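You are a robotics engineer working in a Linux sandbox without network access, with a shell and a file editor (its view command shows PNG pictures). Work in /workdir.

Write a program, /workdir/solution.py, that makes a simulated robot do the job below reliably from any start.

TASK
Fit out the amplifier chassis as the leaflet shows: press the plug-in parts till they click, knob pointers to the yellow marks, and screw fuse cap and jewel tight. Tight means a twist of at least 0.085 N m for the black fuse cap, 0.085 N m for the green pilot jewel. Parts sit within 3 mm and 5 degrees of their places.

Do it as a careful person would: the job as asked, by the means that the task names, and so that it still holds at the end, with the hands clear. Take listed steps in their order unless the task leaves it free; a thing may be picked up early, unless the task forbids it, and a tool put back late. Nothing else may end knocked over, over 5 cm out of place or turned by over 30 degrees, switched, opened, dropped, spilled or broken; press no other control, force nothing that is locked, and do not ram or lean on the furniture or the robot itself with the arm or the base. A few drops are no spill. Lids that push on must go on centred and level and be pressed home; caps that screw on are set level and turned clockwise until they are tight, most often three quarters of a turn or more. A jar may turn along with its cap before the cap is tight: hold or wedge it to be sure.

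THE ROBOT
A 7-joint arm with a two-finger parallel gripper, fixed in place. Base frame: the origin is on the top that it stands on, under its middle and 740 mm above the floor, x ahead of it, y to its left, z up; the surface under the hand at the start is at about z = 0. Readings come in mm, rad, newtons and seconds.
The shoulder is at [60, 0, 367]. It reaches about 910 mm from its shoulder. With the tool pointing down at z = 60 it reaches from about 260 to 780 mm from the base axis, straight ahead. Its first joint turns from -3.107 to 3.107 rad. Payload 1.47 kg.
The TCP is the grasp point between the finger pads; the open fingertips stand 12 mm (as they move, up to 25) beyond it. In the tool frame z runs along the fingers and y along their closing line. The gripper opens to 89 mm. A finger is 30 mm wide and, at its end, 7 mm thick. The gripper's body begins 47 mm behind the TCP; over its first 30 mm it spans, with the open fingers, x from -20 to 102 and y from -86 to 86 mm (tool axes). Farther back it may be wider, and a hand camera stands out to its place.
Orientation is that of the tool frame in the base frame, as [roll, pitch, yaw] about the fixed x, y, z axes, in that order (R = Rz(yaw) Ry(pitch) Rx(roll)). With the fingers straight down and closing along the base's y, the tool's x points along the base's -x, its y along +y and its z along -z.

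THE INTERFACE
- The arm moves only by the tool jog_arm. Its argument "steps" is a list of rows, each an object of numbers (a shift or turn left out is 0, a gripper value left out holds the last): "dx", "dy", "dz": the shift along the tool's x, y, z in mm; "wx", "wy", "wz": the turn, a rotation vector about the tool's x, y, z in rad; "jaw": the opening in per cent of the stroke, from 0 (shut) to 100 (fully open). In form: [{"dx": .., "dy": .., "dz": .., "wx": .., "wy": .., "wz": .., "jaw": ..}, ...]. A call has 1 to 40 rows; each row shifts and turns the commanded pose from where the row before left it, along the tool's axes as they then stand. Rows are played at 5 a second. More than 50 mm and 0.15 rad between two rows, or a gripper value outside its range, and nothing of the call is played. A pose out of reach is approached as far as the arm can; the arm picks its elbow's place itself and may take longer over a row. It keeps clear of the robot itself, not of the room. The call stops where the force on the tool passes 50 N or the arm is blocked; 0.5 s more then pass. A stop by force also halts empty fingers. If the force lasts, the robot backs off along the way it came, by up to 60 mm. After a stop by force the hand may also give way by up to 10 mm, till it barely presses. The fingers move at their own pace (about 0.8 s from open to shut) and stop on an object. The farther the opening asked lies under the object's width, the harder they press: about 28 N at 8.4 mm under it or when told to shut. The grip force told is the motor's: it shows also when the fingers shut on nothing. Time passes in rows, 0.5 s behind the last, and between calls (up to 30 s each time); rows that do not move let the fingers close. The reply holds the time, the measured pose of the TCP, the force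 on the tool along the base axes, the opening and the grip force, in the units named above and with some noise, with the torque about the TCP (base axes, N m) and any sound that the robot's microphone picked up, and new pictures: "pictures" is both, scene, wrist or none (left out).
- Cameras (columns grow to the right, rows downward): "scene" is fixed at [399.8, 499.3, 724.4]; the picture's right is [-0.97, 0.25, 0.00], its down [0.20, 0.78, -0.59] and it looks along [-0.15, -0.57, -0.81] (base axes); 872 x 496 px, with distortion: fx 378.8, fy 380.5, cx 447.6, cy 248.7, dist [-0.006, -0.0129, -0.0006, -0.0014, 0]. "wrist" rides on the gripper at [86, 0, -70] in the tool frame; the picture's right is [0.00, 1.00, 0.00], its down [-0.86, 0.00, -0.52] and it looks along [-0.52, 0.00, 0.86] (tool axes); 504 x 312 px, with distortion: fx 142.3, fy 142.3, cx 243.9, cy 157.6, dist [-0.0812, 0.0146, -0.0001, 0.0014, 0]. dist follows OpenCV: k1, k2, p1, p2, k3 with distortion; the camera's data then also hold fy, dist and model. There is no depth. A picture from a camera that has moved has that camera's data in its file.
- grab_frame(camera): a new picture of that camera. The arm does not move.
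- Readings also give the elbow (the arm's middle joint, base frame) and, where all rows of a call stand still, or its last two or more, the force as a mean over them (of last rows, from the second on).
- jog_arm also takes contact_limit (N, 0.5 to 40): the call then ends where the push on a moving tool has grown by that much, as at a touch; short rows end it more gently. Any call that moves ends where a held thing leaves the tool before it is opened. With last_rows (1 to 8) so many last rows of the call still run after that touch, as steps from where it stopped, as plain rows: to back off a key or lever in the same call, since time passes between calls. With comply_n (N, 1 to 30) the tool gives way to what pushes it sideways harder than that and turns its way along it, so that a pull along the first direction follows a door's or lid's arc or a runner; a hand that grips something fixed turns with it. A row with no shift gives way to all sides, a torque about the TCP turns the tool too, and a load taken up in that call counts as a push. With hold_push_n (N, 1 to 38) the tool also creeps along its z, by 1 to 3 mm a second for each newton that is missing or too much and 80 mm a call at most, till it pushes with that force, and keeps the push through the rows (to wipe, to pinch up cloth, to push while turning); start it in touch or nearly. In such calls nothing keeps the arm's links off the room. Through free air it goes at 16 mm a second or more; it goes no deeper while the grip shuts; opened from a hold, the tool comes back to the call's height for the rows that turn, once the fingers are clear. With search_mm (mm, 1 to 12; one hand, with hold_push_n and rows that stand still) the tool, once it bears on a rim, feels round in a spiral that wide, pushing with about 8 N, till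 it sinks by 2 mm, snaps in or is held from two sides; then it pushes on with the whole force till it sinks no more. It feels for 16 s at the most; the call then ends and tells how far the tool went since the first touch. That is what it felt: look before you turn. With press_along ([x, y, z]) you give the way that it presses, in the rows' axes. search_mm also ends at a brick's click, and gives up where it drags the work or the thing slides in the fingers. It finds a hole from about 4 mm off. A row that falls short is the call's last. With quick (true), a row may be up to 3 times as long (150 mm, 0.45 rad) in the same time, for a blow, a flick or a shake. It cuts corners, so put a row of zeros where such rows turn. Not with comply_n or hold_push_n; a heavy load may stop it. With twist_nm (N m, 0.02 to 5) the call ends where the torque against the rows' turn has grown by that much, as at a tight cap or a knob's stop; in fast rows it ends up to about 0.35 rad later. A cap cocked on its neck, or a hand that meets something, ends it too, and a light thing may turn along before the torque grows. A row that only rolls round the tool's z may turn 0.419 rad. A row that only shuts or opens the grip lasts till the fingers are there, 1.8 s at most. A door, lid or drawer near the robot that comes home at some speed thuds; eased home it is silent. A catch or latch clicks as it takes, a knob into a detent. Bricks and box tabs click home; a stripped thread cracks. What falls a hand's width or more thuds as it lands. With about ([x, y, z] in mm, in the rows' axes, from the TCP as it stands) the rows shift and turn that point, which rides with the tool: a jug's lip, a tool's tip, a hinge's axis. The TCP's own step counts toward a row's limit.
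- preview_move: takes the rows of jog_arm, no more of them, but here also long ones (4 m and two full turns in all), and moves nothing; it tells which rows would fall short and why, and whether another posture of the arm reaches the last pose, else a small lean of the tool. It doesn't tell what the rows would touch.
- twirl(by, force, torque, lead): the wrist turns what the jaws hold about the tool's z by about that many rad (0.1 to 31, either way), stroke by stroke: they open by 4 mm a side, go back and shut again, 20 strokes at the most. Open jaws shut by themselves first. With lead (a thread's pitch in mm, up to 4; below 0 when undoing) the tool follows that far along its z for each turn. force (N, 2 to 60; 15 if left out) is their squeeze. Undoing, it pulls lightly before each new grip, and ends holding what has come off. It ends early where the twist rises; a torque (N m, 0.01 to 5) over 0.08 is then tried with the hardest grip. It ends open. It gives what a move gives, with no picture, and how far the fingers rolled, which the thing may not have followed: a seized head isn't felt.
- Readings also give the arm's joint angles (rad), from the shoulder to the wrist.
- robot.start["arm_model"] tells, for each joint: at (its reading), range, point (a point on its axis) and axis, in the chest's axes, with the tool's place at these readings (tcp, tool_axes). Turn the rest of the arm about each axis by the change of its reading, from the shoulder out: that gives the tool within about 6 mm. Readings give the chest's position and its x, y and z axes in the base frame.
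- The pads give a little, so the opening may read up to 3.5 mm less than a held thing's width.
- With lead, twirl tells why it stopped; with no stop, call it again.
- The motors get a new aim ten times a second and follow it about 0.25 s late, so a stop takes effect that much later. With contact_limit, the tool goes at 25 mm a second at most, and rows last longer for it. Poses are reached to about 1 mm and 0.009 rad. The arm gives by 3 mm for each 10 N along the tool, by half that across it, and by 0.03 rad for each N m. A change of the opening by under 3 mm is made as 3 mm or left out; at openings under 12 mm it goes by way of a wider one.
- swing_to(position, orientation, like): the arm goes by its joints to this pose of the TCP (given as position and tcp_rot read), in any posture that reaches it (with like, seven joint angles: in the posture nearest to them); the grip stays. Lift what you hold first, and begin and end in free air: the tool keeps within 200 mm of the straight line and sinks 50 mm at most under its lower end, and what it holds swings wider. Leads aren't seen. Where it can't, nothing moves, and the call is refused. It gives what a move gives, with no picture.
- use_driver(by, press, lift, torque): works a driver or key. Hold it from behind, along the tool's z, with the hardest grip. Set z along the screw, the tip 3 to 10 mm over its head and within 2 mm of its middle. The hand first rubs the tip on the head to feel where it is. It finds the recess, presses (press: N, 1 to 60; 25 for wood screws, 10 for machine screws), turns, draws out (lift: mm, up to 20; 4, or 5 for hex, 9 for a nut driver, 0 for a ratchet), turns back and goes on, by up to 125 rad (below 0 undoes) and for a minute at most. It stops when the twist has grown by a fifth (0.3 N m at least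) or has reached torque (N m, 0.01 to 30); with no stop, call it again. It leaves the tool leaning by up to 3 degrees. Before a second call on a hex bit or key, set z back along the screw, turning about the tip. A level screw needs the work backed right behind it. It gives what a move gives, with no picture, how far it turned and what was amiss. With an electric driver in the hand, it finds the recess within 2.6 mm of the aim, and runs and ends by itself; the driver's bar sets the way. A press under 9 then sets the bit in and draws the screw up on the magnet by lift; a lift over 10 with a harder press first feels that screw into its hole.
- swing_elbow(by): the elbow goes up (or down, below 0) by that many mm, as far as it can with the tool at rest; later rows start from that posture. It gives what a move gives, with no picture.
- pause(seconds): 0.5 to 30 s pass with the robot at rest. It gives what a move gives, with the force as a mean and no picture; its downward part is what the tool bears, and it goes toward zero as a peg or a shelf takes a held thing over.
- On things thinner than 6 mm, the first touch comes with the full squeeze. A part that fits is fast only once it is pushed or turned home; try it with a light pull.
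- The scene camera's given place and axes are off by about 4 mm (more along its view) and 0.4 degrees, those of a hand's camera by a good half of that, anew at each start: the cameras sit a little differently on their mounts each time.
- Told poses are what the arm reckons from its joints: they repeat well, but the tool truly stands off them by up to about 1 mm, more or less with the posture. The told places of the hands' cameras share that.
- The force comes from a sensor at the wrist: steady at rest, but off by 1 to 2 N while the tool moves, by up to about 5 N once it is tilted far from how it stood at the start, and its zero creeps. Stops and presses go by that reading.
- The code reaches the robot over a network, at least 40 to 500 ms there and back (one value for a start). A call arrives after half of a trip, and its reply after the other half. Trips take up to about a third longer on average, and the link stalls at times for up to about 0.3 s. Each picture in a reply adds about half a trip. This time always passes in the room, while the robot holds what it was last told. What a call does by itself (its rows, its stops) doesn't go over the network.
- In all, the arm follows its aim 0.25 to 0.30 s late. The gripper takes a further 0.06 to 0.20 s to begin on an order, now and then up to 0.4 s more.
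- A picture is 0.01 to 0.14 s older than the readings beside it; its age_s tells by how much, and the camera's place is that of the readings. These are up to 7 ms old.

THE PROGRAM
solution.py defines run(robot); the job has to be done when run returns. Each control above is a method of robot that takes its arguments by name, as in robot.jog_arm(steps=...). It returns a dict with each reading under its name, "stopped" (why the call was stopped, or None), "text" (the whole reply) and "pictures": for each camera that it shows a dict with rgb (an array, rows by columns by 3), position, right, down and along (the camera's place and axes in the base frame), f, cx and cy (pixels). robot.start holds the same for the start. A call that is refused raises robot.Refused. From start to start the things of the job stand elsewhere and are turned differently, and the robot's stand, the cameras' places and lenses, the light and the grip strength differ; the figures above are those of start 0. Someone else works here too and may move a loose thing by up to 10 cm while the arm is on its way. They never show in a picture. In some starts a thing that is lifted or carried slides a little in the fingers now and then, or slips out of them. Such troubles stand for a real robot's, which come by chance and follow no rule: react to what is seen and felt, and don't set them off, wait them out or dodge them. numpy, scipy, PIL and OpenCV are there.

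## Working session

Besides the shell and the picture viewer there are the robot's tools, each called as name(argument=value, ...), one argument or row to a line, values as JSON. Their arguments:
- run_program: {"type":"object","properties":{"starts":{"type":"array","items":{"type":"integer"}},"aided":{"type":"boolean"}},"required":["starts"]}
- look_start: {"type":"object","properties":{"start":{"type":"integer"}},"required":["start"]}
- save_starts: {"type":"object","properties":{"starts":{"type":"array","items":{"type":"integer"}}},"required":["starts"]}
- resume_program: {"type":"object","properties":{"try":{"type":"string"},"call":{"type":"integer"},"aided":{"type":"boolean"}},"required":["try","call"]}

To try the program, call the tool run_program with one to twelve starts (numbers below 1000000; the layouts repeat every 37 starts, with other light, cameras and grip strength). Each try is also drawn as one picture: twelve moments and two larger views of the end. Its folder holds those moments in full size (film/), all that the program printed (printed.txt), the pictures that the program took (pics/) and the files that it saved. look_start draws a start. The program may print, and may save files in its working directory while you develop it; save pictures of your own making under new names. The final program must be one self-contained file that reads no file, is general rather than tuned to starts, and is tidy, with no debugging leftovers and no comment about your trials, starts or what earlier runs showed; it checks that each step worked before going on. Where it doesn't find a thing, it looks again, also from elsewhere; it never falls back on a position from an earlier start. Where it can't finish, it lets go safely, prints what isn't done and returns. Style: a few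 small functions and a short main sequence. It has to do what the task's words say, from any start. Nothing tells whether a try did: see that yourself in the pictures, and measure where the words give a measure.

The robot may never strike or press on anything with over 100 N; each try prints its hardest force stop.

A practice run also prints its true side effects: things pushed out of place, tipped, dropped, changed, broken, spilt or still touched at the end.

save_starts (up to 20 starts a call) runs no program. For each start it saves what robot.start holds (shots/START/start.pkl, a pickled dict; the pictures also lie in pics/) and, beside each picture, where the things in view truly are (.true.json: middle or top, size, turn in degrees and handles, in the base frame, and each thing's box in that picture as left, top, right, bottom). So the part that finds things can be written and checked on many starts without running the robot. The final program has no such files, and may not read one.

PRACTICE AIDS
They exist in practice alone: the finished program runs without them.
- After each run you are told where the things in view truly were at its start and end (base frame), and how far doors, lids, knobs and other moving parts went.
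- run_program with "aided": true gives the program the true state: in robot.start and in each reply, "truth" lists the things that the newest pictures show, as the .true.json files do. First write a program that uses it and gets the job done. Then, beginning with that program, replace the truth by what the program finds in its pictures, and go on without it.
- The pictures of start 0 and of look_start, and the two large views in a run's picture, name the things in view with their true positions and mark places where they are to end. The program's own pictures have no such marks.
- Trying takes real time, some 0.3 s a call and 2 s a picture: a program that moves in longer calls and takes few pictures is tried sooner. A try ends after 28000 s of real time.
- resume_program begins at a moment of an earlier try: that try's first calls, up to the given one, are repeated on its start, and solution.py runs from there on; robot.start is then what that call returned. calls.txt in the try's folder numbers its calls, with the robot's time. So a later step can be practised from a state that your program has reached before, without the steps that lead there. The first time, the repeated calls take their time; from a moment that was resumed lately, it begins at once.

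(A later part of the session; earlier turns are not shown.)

```bash
cd /workdir; cat net.py; cat paint.py; cat prep.py; cat dev.py; cat pack.py; cat mk.sh tr.sh; ls data | grep -v '^[0-9]'
```

```text
import numpy as np,cv2,sys,time,pickle,glob
cv2.setNumThreads(1)
f4=np.float32
NK=11; NC=5+NK
TONES=f4([[-0.6, 0.8, 0], [-0.2, -1.4, 1], [0.8, 0.6, 0]])
def features(rgb):
    t=np.log((rgb+f4(8))/128)@(TONES*f4([2,6,1.5])); return t+f4([1.2,0,0])
def patches(t):
    t=np.pad(t,((1,1),(1,1),(0,0)),'edge'); H,W=t.shape[0]//2-1,t.shape[1]//2-1
    return np.ascontiguousarray(np.lib.stride_tricks.sliding_window_view(t,(4,4),(0,1))[::2,::2].reshape(H,W,48).transpose(2,0,1))
def dw(x,k):
    y=np.empty_like(x)
    for c in range(len(x)): cv2.filter2D(x[c],-1,k[c],dst=y[c],borderType=cv2.BORDER_CONSTANT)
    return y
def dw_grad(x,g):
    C,H,W=x.shape; xf=x.reshape(C,-1); gf=g.reshape(C,-1); out=np.empty((C,9),f4); n=H*W; m=W+1
    gm=gf[:,None,m:n-m]
    for i,(a,b) in enumerate([(a,b) for a in(-1,0,1) for b in(-1,0,1)]):
        o=a*W+b; out[:,i]=np.matmul(gm,xf[:,m+o:n-m+o,None])[:,0,0]
    return out.reshape(C,3,3)
def rs(x,size,interp):
    y=np.empty((len(x),size[1],size[0]),f4)
    for c in range(len(x)): cv2.resize(x[c],size,dst=y[c],interpolation=interp)
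    return y
UPK=f4([.25,.75,.75,.25])
def up_T(g):
    return np.stack([cv2.sepFilter2D(c,-1,UPK,UPK,anchor=(1,1),borderType=cv2.BORDER_REPLICATE)[::2,::2] for c in g])
def pw(W,x): return (W@x.reshape(len(x),-1)).reshape(len(W),*x.shape[1:])
def init(C,plan,rng):
    P={'s':rng.normal(size=(C,48))*.1,'sb':np.zeros(C),'h':rng.normal(size=(NC+1,C))*.05,'hb':np.zeros(NC+1)}
    P['hb'][0]=2
    for i,op in enumerate(plan):
        if op=='b':
            k=rng.normal(size=(C,3,3))*.25; k[:,1,1]+=.5
            P[f'k{i}']=k; P[f'w{i}']=rng.normal(size=(C,C))*.6/np.sqrt(C); P[f'b{i}']=np.zeros(C)
    return {k:v.astype(f4) for k,v in P.items()}
# block: x += dw(relu(W x + b))
def forward(P,plan,rgb,keep=None):
    p=patches(features(rgb)); x=pw(P['s'],p)+P['sb'][:,None,None]; stack=[]
    if keep is not None: keep.append(p)
    for i,op in enumerate(plan):
        if op=='b':
            a=pw(P[f'w{i}'],x); a+=P[f'b{i}'][:,None,None]; np.maximum(a,0,out=a)
            if keep is not None: keep.append((x,a))
            y=dw(a,P[f'k{i}']); y+=x; x=y
        elif op=='d': stack.append(x); x=rs(x,(x.shape[2]//2,x.shape[1]//2),cv2.INTER_AREA)
        else: s=stack.pop(); x=rs(x,s.shape[:0:-1],cv2.INTER_LINEAR); x+=s; x*=f4(.5)
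    if keep is not None: keep.append(x)
    return pw(P['h'],x)+P['hb'][:,None,None]
def fl(x): return x.reshape(len(x),-1)
def backward(P,plan,keep,g):
    G={}; x=keep.pop(); G['h']=fl(g)@fl(x).T; G['hb']=fl(g).sum(1); g=pw(P['h'].T,g); stack=[]
    for i in range(len(plan)-1,-1,-1):
        op=plan[i]
        if op=='b':
            x,a=keep.pop(); G[f'k{i}']=dw_grad(a,g); ga=dw(g,np.ascontiguousarray(P[f'k{i}'][:,::-1,::-1])); ga*=a>0
            G[f'w{i}']=fl(ga)@fl(x).T; G[f'b{i}']=fl(ga)@np.ones(ga[0].size,f4); y=pw(P[f'w{i}'].T,ga); y+=g; g=y
        elif op=='u': g*=f4(.5); stack.append(g); g=up_T(g)
        else: s=stack.pop(); g=rs(g*f4(.25),s.shape[:0:-1],cv2.INTER_NEAREST); g+=s
    G['s']=fl(g)@fl(keep.pop()).T; G['sb']=fl(g).sum(1); return G
CLS=np.full(256,NC); CLS[:5]=np.arange(5); CLS[5:5+3*NK]=5+np.arange(3*NK)//3
UPN=np.zeros(256,f4); UPN[5:5+3*NK]=np.tile([-1,1,0],NK)
WT=np.r_[f4([1,.7,.7,.5,.7]),f4([2,2,1.5,2.5,2,2,6,3,5,3,2]),0].astype(f4)
UW=np.zeros(NC+1,f4)
class Data:
    def __init__(s,files):
        s.X=[np.load(f,mmap_mode='r') for f in files]; s.spots=[[] for _ in range(NK+1)]; rng=np.random.default_rng(0)
        for a,X in enumerate(s.X):
            for b in range(len(X)):
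                L=CLS[X[b,::2,::2,3]]
                for k in range(NK+1):
                    idx=np.flatnonzero(L==5+k) if k<NK else np.flatnonzero(L<NC)
                    n=int(np.sqrt(len(idx))/3+.5) if k<NK else 12
                    if len(idx): s.spots[k]+=[(a,b,2*(i%252),2*(i//252)) for i in rng.choice(idx,n)]
        s.spots=[np.array(x,np.int16) for x in s.spots]; s.p=f4([1.2,1,1,2.5,2.5,.5,.7,1.5,.7,.5,1.2,2.5]); s.p/=s.p.sum()
    def batch(s,rng,n=4,size=80):
        I=np.empty((n*size,n*size,3),f4); L=np.empty((n*size,n*size),np.uint8)
        for j,k in enumerate(rng.choice(NK+1,n*n,p=s.p)):
            a,b,x,y=s.spots[k][rng.integers(len(s.spots[k]))].tolist(); X=s.X[a][b]
            t=rng.uniform(0,6.283); z=np.exp(rng.normal()*.13); A=z*np.array([[np.cos(t),-np.sin(t)],[np.sin(t),np.cos(t)]])*[rng.choice([-1,1]),1]
            if rng.random()<.4: A=np.round(A/z/1.414+1e-6) if abs(np.abs(np.round(A/z/1.414+1e-6)).sum()-2)<.1 else A
            o=np.round(np.array([x,y])+rng.normal(size=2)*9-A@[size/2,size/2]); M=np.c_[A,o]
            im=cv2.warpAffine(X,M,(size,size),flags=cv2.INTER_CUBIC|cv2.WARP_INVERSE_MAP,borderMode=cv2.BORDER_REPLICATE)[...,:3].astype(f4)
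            lab=cv2.warpAffine(X,M,(size,size),flags=cv2.INTER_NEAREST|cv2.WARP_INVERSE_MAP,borderValue=(0,0,0,255))[...,3]
            if rng.random()<.2: im=cv2.GaussianBlur(im,(0,0),rng.uniform(.4,.9))
            im=(im/128)**f4(np.exp(rng.normal()*.04))*f4(128*np.exp(rng.normal()*.1+rng.normal()*f4([.03,0,-.03])+rng.normal(size=3)*.008))
            if rng.random()<.4: im+=rng.standard_normal(im.shape,f4)*f4(rng.uniform(0,3.5))
            r,c=j//n*size,j%n*size; I[r:r+size,c:c+size]=im; L[r:r+size,c:c+size]=lab
            L[r:r+2,c:c+size]=L[r+size-2:r+size,c:c+size]=L[r:r+size,c:c+2]=L[r:r+size,c+size-2:c+size]=255
        return np.clip(I,0,255),L
def loss(z,L):
    H,W=z.shape[1:]; n=H*W; T=np.zeros((NC+1,n),f4); col=np.arange(n); uw=np.zeros(n,f4); ut=np.zeros(n,f4)
    for a in(0,1):
        for b in(0,1):
            l=L[a::2,b::2].ravel(); c=CLS[l]; T[c,col]+=f4(.25); u=UPN[l]; w=UW[c]*np.abs(u)*f4(.25); uw+=w; ut+=w*u
    w=(WT@T)*(T[NC]==0); T=T[:NC]; zz=fl(z); e=zz[:NC]-zz[:NC].max(0); p=np.exp(e); sp=p.sum(0); p/=sp
    l1=float(((np.log(sp)-np.einsum('ij,ij->j',T,e))*w).sum()); g=np.empty((NC+1,n),f4); np.subtract(p,T,out=g[:NC]); g[:NC]*=w
    th=np.tanh(zz[NC]); g[NC]=th*uw-ut; l2=float((uw*np.logaddexp(zz[NC],-zz[NC])-ut*zz[NC]).sum())
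    g*=f4(1/n); return l1/n,l2/n,g.reshape(z.shape),p,T,w
SCALE=48
def quant(P): return {k:(np.clip(np.round(v*SCALE),-127,127)/SCALE).astype(f4) for k,v in P.items()}
class Soap:
    def __init__(s,P): s.S={}; s.it=0; s.groups=[('s','sb'),('h','hb')]+[(k,'b'+k[1:] if k[0]=='w' else None) for k in P if k[0] in'wk']
    def step(s,P,G,rate,decay=.01):
        s.it+=1; it=s.it; gn=np.sqrt(sum(float((x*x).sum()) for x in G.values())); s.avg=gn if it==1 else .98*s.avg+.02*min(gn,2*s.avg); clip=min(1,1.5*s.avg/gn)
        for k,bk in s.groups:
            g=G[k].reshape(len(G[k]),-1)*f4(clip)
            if bk: g=np.c_[g,G[bk]*f4(clip)]
            st=s.S.setdefault(k,dict(m=0*g,v=0*g,L=0,R=0,QL=np.eye(len(g),dtype=f4),QR=np.eye(g.shape[1],dtype=f4)))
            st['L']=.98*st['L']+.02*g@g.T; st['R']=.98*st['R']+.02*g.T@g; st['m']=.93*st['m']+.07*g
            if it==1: st['QL']=np.linalg.eigh(st['L'])[1]; st['QR']=np.linalg.eigh(st['R'])[1]
            elif it%10==0:
                for side,ax in(('L',0),('R',1)):
                    Q0=st['Q'+side]; o=np.argsort(-np.einsum('ij,ik,kj->j',Q0,st[side],Q0)); st['v']=np.take(st['v'],o,ax); st['Q'+side]=np.linalg.qr((st[side]+1e-12*np.eye(len(Q0),dtype=f4))@Q0[:,o])[0]
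            QL,QR=st['QL'],st['QR']; st['v']=.99*st['v']+.01*(QL.T@g@QR)**2
            u=(QL@((QL.T@st['m']@QR/(1-.93**it))/(np.sqrt(st['v']/(1-.99**it))+1e-8))@QR.T*rate*(it>1)).astype(f4)
            if bk: P[bk]-=u[:,-1]; u=u[:,:-1]
            P[k]-=u.reshape(P[k].shape)+f4(decay*rate)*P[k]
        for k in P: np.clip(P[k],-127/SCALE,127/SCALE,out=P[k])
if __name__=='__main__':
    name,C,plan,steps,lr=sys.argv[1],int(sys.argv[2]),sys.argv[3],int(sys.argv[4]),float(sys.argv[5]); opt=dict(a.split('=') for a in sys.argv[6:])
    files=sorted(glob.glob('data/*_xy.npy')); hold=[f for f in files if f.split('/')[1].split('_')[0] in opt.get('hold','46,53,59,64').split(',')]
    D=Data([f for f in files if f not in hold]); rng=np.random.default_rng(int(opt.get('seed',0)))
    val=[]
    if hold: DV=Data(hold); r2=np.random.default_rng(5); val=[(lambda I,L:(I.astype(np.uint8),L))(*DV.batch(r2)) for _ in range(40)]
    P=pickle.load(open(opt['from'],'rb'))[0] if 'from' in opt else init(C,plan,rng); print(sum(v.size for v in P.values()),'weights',flush=True)
    soap=Soap(P); t0=time.time(); acc=np.zeros(2); every=max(steps//10,50)
    for it in range(1,steps+1):
        Q=quant(P) if it>steps*.9 else P
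        I,L=D.batch(rng); keep=[]; z=forward(Q,plan,I,keep); l1,l2,g,*_=loss(z,L); G=backward(Q,plan,keep,g); acc+=(l1,l2)
        soap.step(P,G,lr*min(it/300,1)*(.01+.99*min(1,(1-it/steps)/.7)))
        if it%every==0:
            vl=np.zeros(2); inter=np.zeros(NC); uni=np.zeros(NC)+1e-9
            for I,L in val:
                a,b,_,p,T,w=loss(forward(Q,plan,I),L); vl+=(a,b); ok=w>0; h=(p.argmax(0)==np.arange(NC)[:,None])&ok; t=(T.argmax(0)==np.arange(NC)[:,None])&ok; inter+=(h&t).sum(1); uni+=(h|t).sum(1)
            print(it,round(time.time()-t0),(acc/every).round(3),(vl/max(len(val),1)).round(3),(100*inter/uni).round().astype(int),flush=True); acc[:]=0
            pickle.dump((Q if it==steps else P,plan),open(f'data/{name}.net','wb'))
from dev import *
KINDS=list(dict.fromkeys(ALL))
# label ids: 0 other 1 deck 2 block top 3 leaflet 4 cloth; parts 5+3*k+(0 lower,1 upper,2 unsure); 255 ignore
def rays_of(v):
    uv=np.stack(np.meshgrid(np.arange(v.size[0]),np.arange(v.size[1])),-1).reshape(-1,1,2).astype(np.float64)
    K=np.array([[v.f[0],0,v.middle[0]],[0,v.f[1],v.middle[1]],[0,0,1]])
    xy=cv2.undistortPointsIter(uv,K,v.dist,None,None,(3,50,1e-6))[:,0]
    return unit(np.c_[xy,np.ones(len(xy))]).reshape(int(v.size[1]),-1,3).astype(np.float32)
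def hit_box(b,o,d):
    o=np.float32((o-b.centre)@b.R); d=d@np.float32(b.R); inv=1/np.where(np.abs(d)<1e-7,1e-7,d); h=np.float32(b.half)
    t1,t2=(-h-o)*inv,(h-o)*inv; lo=np.minimum(t1,t2); near=np.maximum(np.maximum(lo[...,0],lo[...,1]),lo[...,2]); hi=np.maximum(t1,t2); far=np.minimum(np.minimum(hi[...,0],hi[...,1]),hi[...,2])
    return np.where((near<far)&(near>0),near,np.inf),lo[...,2]==near
def hit_rev(corners,foot,axis,o,d):
    o=o-foot; oz=o@axis; dz=d@axis; oo=o@o-oz*oz; od=d@o-oz*dz; dd=1-dz*dz; best=np.full(len(d),np.inf)
    for (h0,r0),(h1,r1) in zip(corners,corners[1:]):
        with np.errstate(all='ignore'):
            if h1==h0:
                t=(h0-oz)/dz; r2=oo+2*od*t+dd*t*t; ok=(r2<=max(r0,r1)**2)&(t>0); best=np.where(ok,np.minimum(best,t),best)
            else:
                k=(r1-r0)/(h1-h0); c0=r0+k*(oz-h0); c1=k*dz; A=dd-c1*c1; B=od-c0*c1; C=oo-c0*c0; D=np.sqrt(B*B-A*C)
                for t in ((-B-D)/A,(-B+D)/A):
                    h=oz+t*dz; ok=(h>=h0)&(h<=h1)&(t>0); best=np.where(ok,np.minimum(best,t),best)
    with np.errstate(all='ignore'): return best,oz+best*dz
def paint(v,rays,ch,blocks,front,P,wood,held=()):
    d=rays@np.float32(v.R.T); o=v.p; L=np.zeros(d.shape[:2],np.uint8)
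    with np.errstate(all='ignore'): Z=np.where(d[...,2]<0,-o[2]/d[...,2],np.inf)
    ground=ch.take(o+d*np.minimum(Z,5000)[...,None]); lean=turn(0,np.radians(-29))
    boxes=[(ch.box((0,0,26),(190,100,26)),1,0),(ch.box((-151,65,74),(28,29,24)),0,0),(ch.box((148,65,77),(35,31,25)),0,0),(STAND[0],0,0)]+[(b.box((0,0,9),(85,125,9)),2,0) for b in blocks]
    boxes+=[(Box(front.put(lean@vec(0,.5,152)),(210,.5,152),front.R@lean),3,3)]
    for b,top,side in boxes:
        t,istop=hit_box(b,o,d); m=t<Z; Z=np.where(m,t,Z); L[m]=np.where(istop[m],top,side)
    solid=Z<-o[2]/np.minimum(d[...,2],-1e-6)-.5
    def each(corners,foot,axis,hull):
        m=v.outline(hull,3)
        if not m.any(): return
        t,h=hit_rev(corners,foot,axis,o,d[m].astype(float)); idx=np.flatnonzero(m); ok=t<Z.flat[idx]; Z.flat[idx[ok]]=t[ok]; return idx[ok],h[ok]
    for c in STAND[1:]+[Cylinder(vec(60,0,290),UP,150,90)]:
        r,l=c.half[0],2*c.half[1]; x=each([(0,0),(0,r),(l,r),(l,0)],c.centre-UP*l/2,UP,c.hull())
        if x: L.flat[x[0]]=0; solid.flat[x[0]]=True
    for places,height,radius in ((PREAMPS+[LINK],8,13),(OUTPUTS+[RECTIFIER],13,17.5),(CLAMPS,14,18.5),([PILOT],11,10),([FUSE],18,7.5)):
        for xy in places:
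            c=Cylinder(ch.at(*xy,DECK),UP,height,radius); x=each([(0,0),(0,radius),(height,radius),(height,0)],ch.at(*xy,DECK),UP,c.hull())
            if x: L.flat[x[0]]=1; solid.flat[x[0]]=True
    for p in P:
        x=each(p.kind.corners,p.at(0),p.axis,p.hull())
        if x: L.flat[x[0]]=5+3*KINDS.index(p.kind)+(2 if p.true=='unsure' else np.where(x[1]<.2*p.kind.length,0,np.where(x[1]>.8*p.kind.length,1,2)))
    tone=cv2.GaussianBlur(tones(v.rgb)-wood,(0,0),.8).astype(np.float32); fr=front.take(ch.put(ground))
    lf=np.uint8(L==3); L[(cv2.dilate(lf,disc(3))>0)&(cv2.erode(lf,disc(2))==0)&(L<5)&(L!=1)]=255
    back=v.outline(front.put(vec(*[(x,y,z) for x in(-212,212) for y,z in((0,0),(148,268),(300,0))])),2)&(L!=3)&~solid&(L==0); L[back]=255
    for sign,test in ((1,tone[...,1]<-.35),(-1,tone[...,0]>.17)):
        zone=hit_box(front.box((sign*365,85,45),(145,140,45)),o,d)[0]<Z+1
        m=np.uint8(zone&test&(L==0)&~solid&(v.clear>0)); m=cv2.morphologyEx(cv2.morphologyEx(m,cv2.MORPH_OPEN,disc(1)),cv2.MORPH_CLOSE,disc(3))
        n,lab,st,_=cv2.connectedComponentsWithStats(m)
        L[(cv2.dilate(m,disc(2))>0)&(L==0)]=255
        if n>1:
            c=v.project(front.at(sign*330,70,20)); big=[i for i in range(1,n) if st[i,4]>200 and (lab==i)[v.outline(front.box((sign*335,75,15),(25,25,15)).hull())].any()]
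            for i in big:
                hull=np.zeros_like(m); cv2.fillConvexPoly(hull,cv2.convexHull(np.argwhere(lab==i)[:,::-1].astype(np.int32)),1)
                L[(hull>0)&(L==0)&~solid&((np.abs(tone[...,0])>.07)|(tone[...,2]<-.4))]=255; L[(lab==i)&(L==255)]=4
    L[(L>=5)&(L<255)&(Z>520)]=255
    L[v.clear==0]=255
    return L
def wood_of(V,ch):
    X=ch.put(grid(np.r_[np.arange(-620,-420,10),np.arange(420,620,10)],np.arange(-220,160,10),[0]))
    return np.median(np.concatenate([tones(v.pick(v.rgb,X)[v.pick(v.clear,X)>0].astype(np.float32)) for v in V[2:] if v.p[2]>215]),0)
COL=np.random.default_rng(3).integers(40,255,(256,3)); COL[0]=0; COL[255]=(60,60,60)
def overlay(v,L): return np.uint8(v.rgb[...,::-1]*.55+COL[L]*.45)
if __name__=='__main__':
    for s in (STARTS[int(sys.argv[1])::2] if len(sys.argv)==2 else map(int,sys.argv[2:])):
        V,ch,T=data(s); P,d=labs(s); rays=rays_of(V[0]); wood=wood_of(V,ch)
        Ls=[paint(v,rays,ch,[Place(*x) for x in d['blocks']],Place(*d['front']),P,wood) for v in V]
        np.save(f'data/{s}_xy.npy',np.array([np.dstack([v.rgb,L]) for v,L in zip(V,Ls)]))
        if len(sys.argv)>2: tile([overlay(V[i],Ls[i]) for i in (0,1,7,14,17,20,26,30,36)],'v/a.png',3)
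from dev import *
View.read=lambda self:None
for d in sorted(glob.glob('runs/02[345]_start*'))[int(sys.argv[1])::2]:
    s=int(d.split('start')[1])
    if os.path.exists(f'data/{s}.pkl'): continue
    log=pickle.load(open(d+'/log.pkl','rb'))
    V=[wview(r['pictures']['wrist'],r['tool'][2] if 'tool' in r else 88.9,mount=log[-1][1]['mount']) for n,r in log]
    T=truth_of(log); c=[t for t in T if 'chassis' in t['name']][0]
    ch,n=fit_chassis(V[2:],Place(*c['centre'][:2],np.radians(c['yaw'])),(4,2.5),True)
    for v in V: v.remount(V[2].mount)
    sc=log[0][1]['pictures']['scene']
    pickle.dump(dict(views=[v.__dict__ for v in V],ch=ch.pose,T=T,scene=sc),open(f'data/{s}.pkl','wb'))
import pickle,sys,json,time,glob,os
for f in sorted(glob.glob('/workdir/src/[a-z]_*.py')): exec(compile(open(f).read(),f,'exec'))
from tools_sheet import sheet as tile
np.set_printoptions(precision=2,suppress=True,linewidth=170)
def truth_of(log):
    th={}
    for n,r in log:
        for t in r.get('truth',[]): th[(t['name'],tuple(t['centre']))]=t
    return list(th.values())
CAM_P=vec(86,0,-70); CAM_R=np.array([[0,1,0],[-.857,0,-.515],[-.515,0,.857]]).T
def wview(pic,opening=88.9,mount=np.zeros(6)):
    v=View(pic,mount); R=v.told_R@CAM_R.T; p=v.told_p-R@CAM_P
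    v.hide(carried(hand_balls(opening),p,R)); v.clear[int(v.project(p+R@vec(31,0,-48))[1]):]=0
    for s in STAND: v.clear[v.outline(s.hull(),2)]=0
    return v
def crop(v,c,half=30,res=.25,label=None):
    c=np.asarray(c,float); F=frame(c-v.p,np.cross(UP,c-v.p)); g=np.arange(-half,half,res)
    P=c+g[None,:,None]*-F[:,0]+g[:,None,None]*-F[:,1]
    uv=v.project(P).astype(np.float32)
    im=cv2.remap(v.rgb,uv,None,cv2.INTER_CUBIC).clip(0,255).astype(np.uint8)[...,::-1].copy()
    cv2.putText(im,label or f'{norm(c-v.p):.0f} el{np.degrees(np.arcsin(-F[2,2])):.0f}',(2,12),0,.45,(0,255,255)); return im
def ortho(v,c,half=50,res=.4):
    g=np.arange(-half,half,res); P=np.asarray(c,float)+g[None,:,None]*vec(1,0,0)-g[:,None,None]*vec(0,1,0)
    im=cv2.remap(v.rgb,v.project(P).astype(np.float32),None,cv2.INTER_CUBIC).clip(0,255).astype(np.uint8)[...,::-1].copy()
    n=len(g)//2; cv2.drawMarker(im,(n,n),(0,255,255),0,8); return im
def load(s,run='022'):
    log=pickle.load(open(f'runs/{run}_start{s}/log.pkl','rb'))
    V=[wview(r['pictures']['wrist'],r['tool'][2],mount=log[-1][1]['mount']) for n,r in log if n!='start']
    T=truth_of(log); c=[t for t in T if 'chassis' in t['name']][0]
    ch=fit_chassis(V[:5],Place(*c['centre'][:2],np.radians(c['yaw'])),(9,4,2.5))[0]
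    return V,ch,T
GOOD=[0,1,2,4,5,6,7,8,9,10]
ALL=[OUTPUT_VALVE]*2+[RECTIFIER_VALVE]+[CAPACITOR]*2+[PREAMP_VALVE]*3+[CAN]*3+[LINK_PLUG,CARTRIDGE,FUSE_CAP,BULB,JEWEL]+[KNOB]*4
def tkind(t):
    for k in ALL[::-1]:
        if t['name'].endswith(k.name): return k
def draw(v,parts,scale=1):
    im=cv2.resize(v.rgb[...,::-1],None,fx=scale,fy=scale,interpolation=cv2.INTER_CUBIC)
    for p in parts:
        if norm(p.middle-v.p)>450: continue
        px=(v.project(p.hull())+.5)*scale-.5; cv2.polylines(im,[cv2.convexHull(np.int32(px*16))],True,(0,255,0),1,cv2.LINE_AA,4)
        t=np.int32((v.project(p.at(p.kind.length))+.5)*scale); cv2.circle(im,tuple(t.tolist()),2,(255,0,255),-1); cv2.putText(im,p.kind.name[:3],(int(t[0])+8,int(t[1])),0,.4,(0,255,255))
    return im
def area_of(ch): return ch.put(grid(np.arange(-620,620,5),np.arange(-280,300,5),[0]))
def labels(s,run='022'):
    out=[]
    for n,m,a,t in pickle.load(open(f'runs/{run}_start{s}/labels.pkl','rb')):
        out.append(Part([k for k in ALL if k.name==n][0],m,a)); out[-1].true=t
    return out
STARTS=[s for s in range(37,74) if s!=72]
def data(s,read=False):
    d=pickle.load(open(f'/workdir/data/{s}.pkl','rb')); V=[]
    for x in d['views']: v=View.__new__(View); v.__dict__.update(x); V.append(v); read and v.read()
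    return V,Place(*d['ch']),d['T']
KIND={k.name:k for k in ALL}
def labs(s):
    d=pickle.load(open(f'/workdir/data/{s}_labels.pkl','rb')); P=[]
    for n,m,a,t in d['parts']: P.append(Part(KIND[n],m,a)); P[-1].true=t
    return P,d
def save_labs(s,P,d):
    d['parts']=[(p.kind.name,p.middle,p.axis,p.true) for p in P]; pickle.dump(d,open(f'/workdir/data/{s}_labels.pkl','wb'))
def tones(rgb): return np.log(rgb + np.float32(8)) @ np.float32([[-0.6, 0.8, 0], [-0.2, -1.4, 1], [0.8, 0.6, 0]])
def spy(run):
    f=open(glob.glob(f'/workdir/runs/{run.replace("_","_start")}/spy.pk')[0],'rb'); L=[]
    try:
        while True: L.append(pickle.load(f))
    except (EOFError,pickle.UnpicklingError): return L
def pose(r): return vec(*r['position']),Rotation.from_euler('xyz',r['tcp_rot']).as_matrix()
def picview(r):
    pic=dict(r['pictures']['wrist']); pic['rgb']=cv2.imdecode(pic['rgb'],1); v=View(pic,r.get('mount',np.zeros(6))); return v
import pickle,sys,numpy as np,lzma,base64,net
def pack(f,name,doc,cal=0):
    P,plan=pickle.load(open(f,'rb')); C=len(P['sb']); h,hb=P['h'][:16],P['hb'][:16].copy()
    if cal: w=net.WT[:16].copy(); w[11]=1; w[13]=2; hb-=cal*np.log(w)
    parts=[P['s'].T,P['sb']]
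    for i,op in enumerate(plan):
        if op=='b': parts+=[P[f'w{i}'].T,P[f'b{i}'],P[f'k{i}']]
    raw=np.concatenate([np.clip(np.round(p*48),-127,127).astype(np.int8).ravel() for p in parts+[h.T,hb-(hb.max()+hb.min())/2*bool(cal)]]).tobytes()
    t=base64.b85encode(lzma.compress(raw,filters=[dict(id=lzma.FILTER_LZMA2,lc=0,lp=0,pb=0)])).decode()
    return f'\n# {doc}\n{name} = dict(channels={C}, layers="{plan}", outputs={len(hb)}, weights="""\n'+'\n'.join(t[i:i+120] for i in range(0,len(t),120))+'\n""")\n'
open('src/z_weights.py','w').write('\n\n# ---------------------------------------------------------------- the networks\n'+pack(sys.argv[1],'CLASS_NET','What a pixel shows: the room, the deck, a block, the leaflet, a cloth, or one of KINDS.',float(sys.argv[3]) if len(sys.argv)>3 else 1)+pack(sys.argv[2],'END_NET','For each of KINDS, whether a close view of one of its ends shows its top (over 0) or its foot.'))
#!/bin/bash
cd /workdir; cat src/[a-z]_*.py "$@" > solution.py; python3 -m py_compile solution.py
#!/bin/bash
grep -v '^      <' $1 | python3 -c "
import sys,re
out=''
for l in sys.stdin:
    l=re.sub(r'\s+',' ',l.rstrip()); m=re.match(r'\[\d+\] ~ ?(.*)',l.replace('REFUSED swing_to','~R'))
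    out+=' '+m[1] if m else '\n'+l[:${2:-200}]
print(out)"
a24.net
a32.net
b32.net
b32_0.net
e0.net
e1.net
eall.net
ends.pk
self030.pk
t.net
t1.net
t2.net
```

```bash
cd /workdir; cat endnet.py; cat tl.py shots.py t12.py calls.py; ls runs; which gcc cc g++ clang; python3 -c "import numba" ; python3 -c "import torch"; lscpu | grep -E 'Model name|Flags' | cut -c1-1500; wc -c solution.py src/z_weights.py
```

```text
import numpy as np,cv2,sys,pickle,time,glob
import net
f4=np.float32; S=24   # crop of S px over +-(radius+5); stored: 48 px over 1.5 times that
def build(starts):
    import dev; from dev import data,labs,norm,unit,frame,vec,KINDS,Part,heading,UP; rng=np.random.default_rng(0)
    for s in starts:
        R=[]; V,ch,T=data(s); P,d=labs(s); XY=np.load(f'data/{s}_xy.npy',mmap_mode='r')
        for vi,v in enumerate(V):
            L=XY[vi,...,3]
            fake=[]
            for p in P:
                for _ in range(rng.poisson((3 if p.axis[2]<.9 else .6) if p.kind.length<30 else .3)):
                    a=UP if rng.random()<.4 else heading(rng.uniform(0,7))+UP*rng.choice([0,.15,rng.normal()*.8]); a=unit(a)
                    if abs(a@p.axis)<.8: fake.append(Part(p.kind,p.middle+rng.normal(size=3)*1.5+(p.kind.length>30)*(rng.choice([-1,1])*a+p.axis*rng.choice([-1,1]))*rng.uniform(0,p.kind.length/2.5),a)); fake[-1].true='fake'
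            for i,p in enumerate(P+fake):
                k=p.kind
                if p.true=='unsure' or k.name=='fuse': continue
                for h,sg in((0,-1),(k.length,1)):
                    c=p.at(h); dist=norm(v.p-c); cs=unit(v.p-c)@p.axis*sg
                    if dist>300 or cs<-.3 or unit(c-v.p)@v.R[:,2]<.65: continue
                    pts=p.at(h-sg*vec(1,3,5)); px=np.int32(v.project(pts)+.5)
                    if (px<0).any() or (px>=v.size).any() or ((L[px[:,1],px[:,0]].astype(int)-5)//3!=KINDS.index(k)).any(): continue
                    F=frame(v.p-c,p.axis*sg); g=np.linspace(-1,1,48)*(k.radius+5)*1.5; X=p.at(h-3*sg)+g[None,:,None]*F[:,0]+g[:,None,None]*F[:,1]
                    if v.pick(v.clear,X[12:-12,12:-12]).min()<1: continue
                    R.append((s,i,KINDS.index(k),sg*(p.true!='fake'),cs,dist,p.axis[2],k.radius+5,cv2.remap(v.rgb,v.project(X).astype(f4),None,cv2.INTER_CUBIC)))
        pickle.dump(R,open(f'data/{s}_ends.pk','wb'))
def aug(r,rng,on=1):
    t=rng.normal()*(.1+(.6*max(r[4]-.7,0)/.3))*on; z=np.exp(rng.normal()*.05*on)*47/1.5/(S+1); A=z*np.array([[np.cos(t),-np.sin(t)],[np.sin(t),np.cos(t)]])*[1,rng.choice([-1,1])]
    o=23.5+rng.normal(size=2)*[2,1.2]*on*15.7/r[7]-A@[(S+1)/2]*2 if 0 else 23.5+rng.normal(size=2)*[2,1.2]*on*15.7/r[7]-A@np.full(2,(S+1)/2)
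    im=cv2.warpAffine(r[8],np.c_[A,o],(S+2,S+2),flags=cv2.INTER_LINEAR|cv2.WARP_INVERSE_MAP,borderMode=cv2.BORDER_REPLICATE).astype(f4)
    if not on: return im[1:-1,1:-1]
    if rng.random()<.3: im=cv2.GaussianBlur(im,(0,0),rng.uniform(.4,.9))
    im=(im/128)**f4(np.exp(rng.normal()*.1))*f4(128*np.exp(rng.normal()*.25+rng.normal()*f4([.05,0,-.05])+rng.normal(size=3)*.015))
    return np.clip(im+rng.standard_normal(im.shape,f4)*f4(rng.uniform(0,2.5)),0,255)[1:-1,1:-1]
def dw(x,k,keep=None):
    H,W=x.shape[1:3]; p=np.pad(x,((0,0),(1,1),(1,1),(0,0))); y=0
    for i in range(3):
        for j in range(3): y=y+p[:,i:i+H,j:j+W]*k[:,i,j]
    return y,p
def mm(x,W): return (x.reshape(-1,x.shape[-1])@W).reshape(*x.shape[:-1],-1)
fl=lambda x:x.reshape(-1,x.shape[-1])
def forward(P,plan,I,keep):
    t=net.features(np.pad(I,((0,0),(1,1),(1,1),(0,0)),'edge')); p=np.lib.stride_tricks.sliding_window_view(t,(4,4),(1,2))[:,::2,::2].reshape(len(I),S//2,S//2,48); keep.append(p); x=mm(p,P['s'].T)+P['sb']
    for i,op in enumerate(plan):
        if op=='b': a=np.maximum(mm(x,P[f'w{i}'].T)+P[f'b{i}'],0); y,pa=dw(a,P[f'k{i}']); keep.append((x,a,pa)); x=x+y
        else: x=(x[:,::2,::2]+x[:,1::2,::2]+x[:,::2,1::2]+x[:,1::2,1::2])*f4(.25)
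    keep.append(x); return x.mean((1,2))@P['h'].T+P['hb']
def backward(P,plan,keep,g):
    G={}; x=keep.pop(); G['h']=g.T@x.mean((1,2)); G['hb']=g.sum(0); g=np.broadcast_to((g@P['h'])[:,None,None]/f4(x.shape[1]**2),x.shape)
    for i in range(len(plan)-1,-1,-1):
        if plan[i]=='b':
            x,a,pa=keep.pop(); H=x.shape[1]; G[f'k{i}']=np.array([[np.einsum('nhwc,nhwc->c',pa[:,u:u+H,w:w+H],g) for w in range(3)] for u in range(3)]).transpose(2,0,1)
            ga=dw(g,P[f'k{i}'][:,::-1,::-1])[0]*(a>0); G[f'w{i}']=fl(ga).T@fl(x); G[f'b{i}']=fl(ga).sum(0); g=g+mm(ga,P[f'w{i}'])
        else: g=g.repeat(2,1).repeat(2,2)*f4(.25)
    G['s']=fl(g).T@fl(keep.pop()); G['sb']=fl(g).sum(0); return G
if __name__=='__main__':
    if sys.argv[1]=='build':
        import dev; build(list(map(int,sys.argv[2:])) or dev.STARTS); sys.exit()
    name,C,plan,steps,lr,fold=sys.argv[1],int(sys.argv[2]),sys.argv[3],int(sys.argv[4]),float(sys.argv[5]),int(sys.argv[6])
    R=[r for f in sorted(glob.glob('data/*_ends.pk')) for r in pickle.load(open(f,'rb'))]; tr=[r for r in R if r[0]%37%4!=fold]; te=[r for r in R if r[0]%37%4==fold]
    te=[r for r in te if r[3]]; key=[(r[2],r[3],r[6]>.9 and r[3]!=0) for r in tr]; import collections; cnt=collections.Counter(key); w=np.array([cnt[k]**-.6*(.3 if k[2] and k[0]!=10 else 1)*(1 if k[1] or k[0] in(7,10) else .3)*(1.6 if k[0] in(3,4,7,10) else 1)*(1+max(r[4],0)) for k,r in zip(key,tr)]); w/=w.sum()
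    rng=np.random.default_rng(0); P=net.init(C,plan,rng); P['h']=P['h'][:12]*0+f4(.05)*rng.standard_normal((12,C),f4); P['hb']=np.zeros(12,f4); opt=net.Soap(P); t0=time.time(); acc=0
    def fold_head(P): Q=dict(P); Q['h']=P['h'][:11]+P['h'][11]; Q['hb']=P['hb'][:11]*0+P['hb'][11]; return Q
    for it in range(1,steps+1):
        B=[tr[j] for j in rng.choice(len(tr),48,p=w)]; I=np.array([aug(r,rng) for r in B]); k=np.array([r[2] for r in B]); y=f4([r[3] for r in B]); Q=fold_head(P); Q=net.quant(Q) if it>.9*steps else Q
        keep=[]; z=forward(Q,plan,I,keep); zz=z[np.arange(48),k]; g=np.zeros_like(z); g[np.arange(48),k]=np.where(y==0,.5*np.clip(zz,-2,2),np.tanh(zz)-.97*y)/48; acc+=(np.logaddexp(zz,-zz)-y*zz).mean()
        G=backward(Q,plan,keep,g); G['h']=np.r_[G['h'],G['h'].sum(0)[None]]; G['hb']=np.r_[G['hb']*0,G['hb'].sum()].astype(f4)
        rate=lr*min(it/100,1)*(.01+.99*min(1,(1-it/steps)/.7)); opt.step(P,G,rate,.03); P['h'][:11]*=f4(1-rate*.5)
        if it%(steps//4)==0: print(it,round(time.time()-t0),round(acc/(steps//4),3),flush=True); acc=0
    pickle.dump((Q,plan),open(f'data/{name}.net','wb')); print(sum(v.size for v in Q.values()),'weights')
    if te:
        z=np.array([forward(Q,plan,aug(r,rng,0)[None],[])[0,r[2]]*r[3] for r in te]); by=collections.defaultdict(list)
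        for r,x in zip(te,z): by[r[2],r[6]>.9].append((x,r[4],r[5],r[0],r[1]))
        for kk,v in sorted(by.items()):
            v=np.array(v); good=(v[:,1]>.35)&(v[:,2]<220); inst=collections.defaultdict(list)
            for x in v: inst[int(x[3]),int(x[4])].append(x[0])
            if not kk[1] or (v[:,0]<0).any(): print(kk,len(v),'err',(v[:,0]<0).sum(),'good views',good.sum(),'err',(v[good,0]<0).sum(),'weak',{f'{a}.{b}':round(float(np.mean(x)),1) for (a,b),x in inst.items() if np.mean(x)<.8})
from dev import *
L=spy(sys.argv[1]); name=sys.argv[2]; a,b=(int(x) for x in (sys.argv[3:5] or (0,9999))); seen={}
for i,n,g,r in L:
    if n in('grab_frame','start'):
        for t in r.get('truth',[]):
            if t['name'].endswith(name):
                k=next((k for k in seen if norm(vec(*k[:3])-t['centre'])<2.1 and abs(k[3]-t['tilt'])<3),(*t['centre'],t['tilt'])); seen.setdefault(k,[]).append(i)
for k,v in seen.items():
    if v[-1]>=a and v[0]<=b: print([int(x) for x in k],f'{v[0]}-{v[-1]} n{len(v)}')
from dev import *
# shots.py RUN A B x y z [half] : crops round a point in all pictures of a span
L=spy(sys.argv[1]); a,b=int(sys.argv[2]),int(sys.argv[3]); c=vec(*map(float,sys.argv[4:7])); h=float(sys.argv[7]) if len(sys.argv)>7 else 40; ims=[]
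for i,n,g,r in L:
    if n=='grab_frame' and a<=i<=b:
        pic=dict(r['pictures']['wrist'])
        if norm(c-pic['position'])>330: continue
        v=picview(r); px=v.project(c)
        if (px>5).all() and (px<v.size-5).all() and (c-v.p)@v.R[:,2]>0: ims.append(crop(v,c,h,h/100,f'{i} {r["why"][0][:8]} {norm(c-v.p):.0f}'))
ims=[ims[int(k)] for k in np.linspace(0,len(ims)-1,min(len(ims),14))]
tile(ims,'v/a.png',7)
from dev import *
L=spy(sys.argv[1]); a,b=int(sys.argv[2]),int(sys.argv[3])
for i,n,g,r in L:
    if a<=i<=b and 'position' in r:
        p,R=pose(r); print(i,n[:5],len(g.get('steps',[])),p,f'yaw{np.degrees(np.arctan2(R[1,0],R[0,0])):.1f} t{np.degrees(np.arccos(-R[2,2])):.1f}',r['contact_force'],r['ft_torque'],r['opening'],r['grasp_force'],(r.get('stopped') or '')[:30],r.get('heard',''))
from dev import *
L=spy(sys.argv[1]); a,b=int(sys.argv[2]),int(sys.argv[3])
for i,n,g,r in L:
    if a<=i<=b and n not in('touch','belief'):
        if 'position' not in r: print(i,n,r.get('refused','')[:30],np.round(g.get('position',0)),np.round(g.get('like',0),2)); continue
        p,R=pose(r); print(i,n[:5],len(g.get('steps',[])) or '',*[f'{k[:5]}={v}' for k,v in g.items() if k in('contact_limit','hold_push_n','search_mm','twist_nm')],p,f'tilt{np.degrees(np.arccos(-R[2,2])):.0f} yaw{np.degrees(np.arctan2(R[1,0],R[0,0])):.0f}','F',r['contact_force'],'op',r['opening'],(r.get('stopped') or '')[:60].replace('the force on the tool changed by as much as was asked','touch'),r.get('heard',''),*([np.round(r['joint angles'],2),np.round(g['like'],2) if np.abs(np.array(g['like'])-r['joint angles']).max()>.1 else ''] if n=='swing_to' else []))
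002_start1
004_start6
005_start6
006_start6
007_start6
008_start6
009_start6
010_start0
010_start35
011_start0
011_start1
011_start10
011_start11
011_start2
011_start3
011_start4
011_start5
011_start6
011_start7
011_start8
011_start9
012_start6
013_start6
014_start6
015_start5
015_start6
015_start7
016_start6
017_start6
018_start6
019_start6
020_start6
021_start6
022_start0
022_start1
022_start10
022_start11
022_start2
022_start3
022_start4
022_start5
022_start6
022_start7
022_start8
022_start9
023_start37
023_start38
023_start39
023_start40
023_start41
023_start42
023_start43
023_start44
023_start45
023_start46
023_start47
023_start48
024_start49
024_start50
024_start51
024_start52
024_start53
024_start54
024_start55
024_start56
024_start57
024_start58
024_start59
024_start60
025_start61
025_start62
025_start63
025_start64
025_start65
025_start66
025_start67
025_start68
025_start69
025_start70
025_start71
025_start73
026_start47
027_start6
028_start6
029_start6
030_start1
030_start10
030_start13
030_start18
030_start2
030_start24
030_start3
030_start4
030_start5
030_start7
031_start74
031_start75
031_start76
031_start77
031_start78
031_start79
031_start81
031_start82
031_start83
031_start84
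031_start85
113243 solution.py
 22412 src/z_weights.py
135655 totalwhich: no gcc in (/usr/local/sbin:/usr/local/bin:/usr/sbin:/usr/bin:/sbin:/bin)
which: no cc in (/usr/local/sbin:/usr/local/bin:/usr/sbin:/usr/bin:/sbin:/bin)
which: no g++ in (/usr/local/sbin:/usr/local/bin:/usr/sbin:/usr/bin:/sbin:/bin)
which: no clang in (/usr/local/sbin:/usr/local/bin:/usr/sbin:/usr/bin:/sbin:/bin)
Traceback (most recent call last):
  File "<string>", line 1, in <module>
    import numba
ModuleNotFoundError: No module named 'numba'
Traceback (most recent call last):
  File "<string>", line 1, in <module>
    import torch
ModuleNotFoundError: No module named 'torch'
bash: lscpu: command not found
```

```bash
cd /workdir; for s in 74 75 76 77 78 79 81 82 83 84 85; do echo "== $s"; ./tr.sh runs/031_start$s/trace.txt 160 | awk '/fit \[link/{f=1} /fit \[fuse \(/{f=0} f' | grep -v 'examine\|survey\|fit \[' | cut -c1-330 | head -4; done
```

```text
== 74
[792] take <link plug [ 201.1 -162.2 23.5] up s0.75 v1.5> (lean -0 w24.0 o36 s0.0 h13 r1.4) [ 201.1 -162.2 48.9] tilt0 insert sh0.6 T6.5 search 3 [-3.2 1. -3. ] -0.1/8 -0.2/18 -2.3/16(d1.5) snap -3.8/20(d1.6)
== 75
[750] take <link plug [ 255.9 -174.3 23.5] up s0.75 v1.8> (lean -0 w24.0 o36 s0.0 h13 r1.4) [ 255.9 -174.3 48.9] tilt0 insert sh0.0 T6.0 -0.2/10 -1.2/16 -1.9/21 -2.1/24 snap -4.7/17
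== 76
[1087] take <link plug [ 129.7 -232.6 23.5] up s0.75 v1.9> (lean -0 w24.0 o36 s0.0 h13 r1.4) [ 129.7 -232.6 48.9] tilt0 insert sh0.0 T7.6 search 3 [-0.3 0. -5. ] snap
== 77
[682] take <link plug [ 129.2 -233.8 23.5] up s0.75 v2.1> (lean -0 w24.0 o36 s0.0 h13 r1.4) [ 129.2 -233.8 48.9] tilt0 insert sh0.0 T7.1 search 3 [ 0. 1.7 -2.5] -0.1/5 -0.2/13 -0.6/18 snap -3.5/13
== 78
[743] take <link plug [257.6 25.2 23.5] up s0.73 v1.5> (lean -0 w24.0 o36 s0.0 h13 r1.4) [257.6 25.2 48.9] tilt0 insert sh0.0 T8.6 search 3 [ 1.5 0.2 -0.4] T8.4 search 3 [ 3.5 -2.7 -1.7] T7.7 search 3 [ 5. 0.7 -1.5] 0.0/15(d1.9) -0.1/24(d2.4) -0.3/24(d2.8) T7.9 search 3 [ 9.3 -2.2 -3. ] -0.3/7 -0.4/14 -0.4/23 -0.5/26 T5.8 0.0/8 
[786] !! insert the link plug doesn't enter its socket
[790] put <link plug [257.6 25.2 23.5] up s0.73 v1.5> (lean -0 w24.0 o36 s0.0 h13 r1.4) [257.6 25.2 48.9] tilt0 T4.0
[804] take <link plug [256.8 20.8 29.1] [0.22, 0.66, 0.72] s0.67 v0.7> (lean -25 w24.0 o36 s-2.5 h12 r0.9) [258.8 26.9 54.4] tilt19
== 79
[1307] take <link plug [256.5 -72.1 23.5] up s0.73 v1.8> (lean -0 w24.0 o36 s0.0 h13 r1.4) [256.5 -72.1 48.9] tilt0 insert sh0.0 T7.0 search 3 [-2.3 -2.8 -3.7] -0.1/9 -0.4/17 snap -3.3/12
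== 81
[1259] take <link plug [257.1 27.7 23.5] up s0.71 v1.5> (lean -0 w24.0 o36 s0.0 h13 r1.4) [257.1 27.7 48.9] tilt0 insert sh0.0 T7.2 search 3 [-2.2 -0.8 -3.9] -0.2/7 -0.4/13 snap -3.1/11
== 82
[579] take <link plug [ 256.4 -173.3 23.5] up s0.69 v1.9> (lean -0 w24.0 o36 s0.0 h13 r1.4) [ 256.4 -173.3 48.9] tilt0 insert sh1.0 T7.7 search 3 [-2.6 0.2 -3.7] 0.2/7 0.1/15(d1.7) -0.7/20(d2.2) snap -3.4/14(d1.9)
== 83
[1305] take <link plug [255.6 -73.7 23.5] up s0.75 v1.9> (lean -0 w24.0 o36 s0.0 h13 r1.4) [255.6 -73.7 48.9] tilt0 insert sh0.0 T6.4 search 3 [-0.2 0.1 -3.9] snap
== 84
[723] take <link plug [258.5 -73.6 23.5] up s0.75 v1.7> (lean -0 w24.0 o36 s0.0 h13 r1.4) [258.5 -73.6 48.9] tilt0 insert sh0.0 T7.2 search 3 [-2.8 -0.7 -1.8] -0.1/9 -0.9/15 -1.8/21 snap -4.3/16
== 85
[632] take <link plug [256.7 -23.8 23.5] up s0.76 v1.5> (lean -0 w24.0 o36 s0.0 h13 r1.4) [256.7 -23.8 48.9] tilt0 retreat
[635] !! take there is no free way for the arm
[644] take <link plug [256.3 -23.9 23.5] up s0.76 v1.4> (lean -0 w24.0 o36 s0.0 h13 r1.4) [256.3 -23.9 48.9] tilt0 insert sh0.6 T6.1 search 3 [-0.4 -0.7 0. ] -0.1/8 -0.5/15 -1.6/20 -2.5/26 press T4.2 4.1/8 3.9/15 3.6/23 snap 0.6/20
```

```bash
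cd /workdir; ls runs/031_start74; cat aim.py; tail -5 runs/031_start74/printed.txt | cut -c1-300; python3 t12.py 031_78 749 787 | cut -c1-170
```

```text
calls.txt
film
film.png
pics
printed.txt
solution.py
spy.pk
trace.txt
from dev import *
import re
np.set_printoptions(precision=1)
rows={}
for d in sorted(glob.glob(f'runs/{sys.argv[1]}_*')):
    run=d[5:].replace('start',''); L=spy(run); tr=open(d+'/trace.txt').read()
    fits=[(int(a),b) for a,b in re.findall(r'\[(\d+)\] fit \[([a-z ]*) ',tr)]
    for i in map(int,re.findall(r'\[(\d+)\] ~insert',tr)):
        k=next((k for k,x in enumerate(L) if x[0]>i and x[1]=='touch'),None)
        if k is None: continue
        T=L[k][3]; name=[b for a,b in fits if a<=i][-1]
        j=next(j for j in range(k,len(L)) if 'jaw' in L[j][2].get('steps',[{}])[0])
        r=next(L[m][3] for m in range(j-1,0,-1) if 'position' in L[m][3]); p,R=pose(r)
        F=frame(UP,R[:,0]); e=(p-T['aim'])@F; e0=(T['p']-T['aim'])@F
        if e[2]<8: rows.setdefault(name,[]).append(f"{run[4:]}:({e[0]:.1f},{e[1]:.1f})")
        rows.setdefault('touch',[]).append(e0[:2])
print(np.std(rows['touch'],0),np.abs(rows.pop('touch')).max(0))
for k,v in rows.items(): print(k,*v)
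Trouble with the pilot bulb: the pilot bulb is not where it was seen.
Trouble with the knob: the knob can't be made out.
Trouble with the knob: the knob has moved.
Trouble with the knob: the knob has moved.
The chassis is fitted out.
749 jog_a 9 [258.5  25.8  48.7] yaw-94.1 t0.1 [0.6, -0.8, 0.0] [0.09, 0.11, -0.01] 35.6 0.1  
750 jog_a 1 [258.5  25.8  48.8] yaw-94.1 t0.1 [0.5, -0.8, 0.1] [0.09, 0.1, 0.0] 23.7 28.1  
751 jog_a 9 [258.   25.5  90.9] yaw-94.1 t0.1 [0.4, -0.8, -0.2] [0.08, 0.07, -0.01] 23.7 28.1  
752 jog_a 6 [257.2  25.7 235.4] yaw-94.1 t0.1 [0.3, -0.7, 0.0] [0.06, 0.07, 0.0] 23.7 27.8  
753 swing 0 [260.2 127.3 234.9] yaw-30.1 t0.0 [0.1, -0.4, -0.1] [0.03, 0.05, 0.0] 23.7 27.4  
754 jog_a 5 [259.1 127.5 133.2] yaw-30.2 t0.0 [0.5, -0.7, 0.1] [0.07, 0.09, -0.01] 23.7 28.0  
756 jog_a 2 [259.4 126.4 131.9] yaw-29.6 t0.0 [0.3, -0.5, -0.1] [0.05, 0.07, 0.0] 23.7 28.1  
757 jog_a 31 [259.9 127.7  99. ] yaw-29.6 t0.0 [0.1, 0.2, 0.2] [0.07, 0.09, -0.01] 23.7 27.8 stopped in row 24: the force o 
758 jog_a 8 [261.4 127.8  97.8] yaw-30.3 t1.3 [-0.4, -0.7, 2.0] [0.05, 0.08, -0.02] 23.1 27.7 stopped in row 8: it sank and  
759 jog_a 4 [261.7 127.6 112.2] yaw-30.3 t0.2 [0.5, -0.7, 0.2] [0.07, 0.1, -0.01] 23.1 27.4  
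760 jog_a 2 [258.  129.5 112.1] yaw-30.2 t0.2 [0.5, -0.4, 0.0] [0.04, 0.1, 0.0] 23.1 28.0  
761 jog_a 18 [258.2 130.1  98.8] yaw-29.8 t0.2 [0.8, -0.4, 0.3] [0.06, 0.14, -0.01] 23.1 27.7 stopped in row 12: the force o 
762 jog_a 8 [261.8 127.6  97.3] yaw-29.7 t1.2 [2.4, -1.5, 1.6] [0.07, 0.0, -0.02] 23.1 28.3 stopped in row 8: it sank and  
763 jog_a 4 [261.5 127.7 111.5] yaw-29.8 t0.3 [0.4, -0.6, -0.2] [0.07, 0.09, 0.0] 23.1 27.8  
764 jog_a 2 [260.5 125.2 112.4] yaw-29.8 t0.3 [0.3, -0.9, -0.4] [0.11, 0.07, 0.0] 23.1 28.6  
765 jog_a 18 [261.4 126.7  98.1] yaw-30.3 t0.5 [1.3, 1.9, 1.0] [0.16, 0.03, -0.02] 23.1 27.5 stopped in row 13: the force o 
766 jog_a 8 [266.3 127.2  95.7] yaw-29.0 t4.3 [-1.4, -5.6, 8.0] [-0.02, 0.17, 0.0] 23.1 27.8  
767 jog_a 3 [265.3 125.6  95.7] yaw-30.5 t1.5 [-0.9, -5.0, 14.7] [-0.01, 0.21, 0.04] 23.1 28.0  
768 jog_a 3 [265.3 125.   95.6] yaw-30.3 t0.6 [-0.8, -3.3, 24.1] [0.08, 0.22, 0.0] 23.1 28.0  
769 jog_a 3 [265.1 124.7  95.4] yaw-30.2 t0.2 [-1.1, -4.2, 24.6] [0.04, 0.24, 0.01] 23.1 28.1  
770 jog_a 3 [265.2 124.5  95.8] yaw-30.1 t0.1 [-0.2, 1.4, 1.9] [0.14, 0.13, 0.0] 23.1 28.5  
771 jog_a 4 [265.1 123.4 111.7] yaw-30.2 t0.2 [0.2, -0.6, 0.1] [0.08, 0.07, -0.02] 23.1 28.2  
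772 jog_a 2 [257.2 125.7 111.7] yaw-30.2 t0.1 [0.3, -0.9, 0.4] [0.13, 0.07, 0.0] 23.1 28.0  
773 jog_a 17 [257.5 126.3  98.3] yaw-30.2 t0.2 [0.5, -0.8, 0.5] [0.11, 0.1, -0.01] 23.1 27.9 stopped in row 11: the force o 
774 jog_a 8 [266.6 124.6  95.2] yaw-31.7 t1.4 [0.7, -1.7, 2.3] [0.06, 0.12, 0.01] 23.7 27.9 stopped in row 8: it sank and  
775 jog_a 3 [266.6 124.2  94.9] yaw-30.7 t0.4 [1.5, -1.8, 6.7] [0.07, 0.07, -0.01] 23.7 27.8  
776 jog_a 3 [266.7 123.6  94.8] yaw-30.2 t0.1 [0.0, -1.1, 13.6] [0.09, 0.12, -0.06] 23.7 27.6  
777 jog_a 3 [266.6 123.8  94.8] yaw-30.2 t0.2 [1.2, -3.7, 23.2] [0.04, 0.12, -0.03] 23.7 27.4  
778 jog_a 3 [266.7 123.7  94.7] yaw-30.1 t0.1 [-0.5, -0.4, 26.4] [0.15, 0.1, -0.04] 23.7 28.2  
779 jog_a 3 [267.1 123.7  95.8] yaw-29.6 t0.1 [0.7, -0.8, -0.1] [0.1, 0.04, 0.0] 23.7 28.0  
780 jog_a 4 [266.9 122.9 112.1] yaw-30.1 t0.1 [0.3, -0.9, 0.2] [0.11, 0.07, -0.02] 23.7 28.5  
781 jog_a 2 [262.3 128.7 111.8] yaw-30.1 t0.1 [0.4, -0.9, 0.2] [0.13, 0.09, -0.01] 23.7 27.6  
782 jog_a 17 [261.8 128.3  96.2] yaw-30.1 t0.1 [0.2, -0.7, 0.1] [0.1, 0.06, -0.01] 23.7 27.3 stopped in row 12: the force o 
783 jog_a 3 [261.8 128.3  96.2] yaw-30.1 t0.1 [-0.4, -1.7, 7.6] [0.11, 0.12, 0.0] 23.7 27.5  
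784 jog_a 3 [261.7 128.3  96.2] yaw-30.1 t0.2 [1.9, -2.8, 16.9] [0.16, 0.08, -0.01] 23.7 28.1  
785 jog_a 3 [262.5 127.1  94.7] yaw-30.3 t0.1 [1.6, -1.7, 18.2] [0.15, 0.05, -0.05] 23.7 28.3  
786 jog_a 3 [262.4 127.   94.7] yaw-30.2 t0.2 [2.4, -2.7, 26.5] [0.23, 0.09, -0.06] 23.7 28.0  
787 jog_a 3 [262.5 126.2  95.2] yaw-30.2 t0.1 [0.4, -0.7, 0.7] [0.09, 0.13, -0.01] 23.7 27.7  
```

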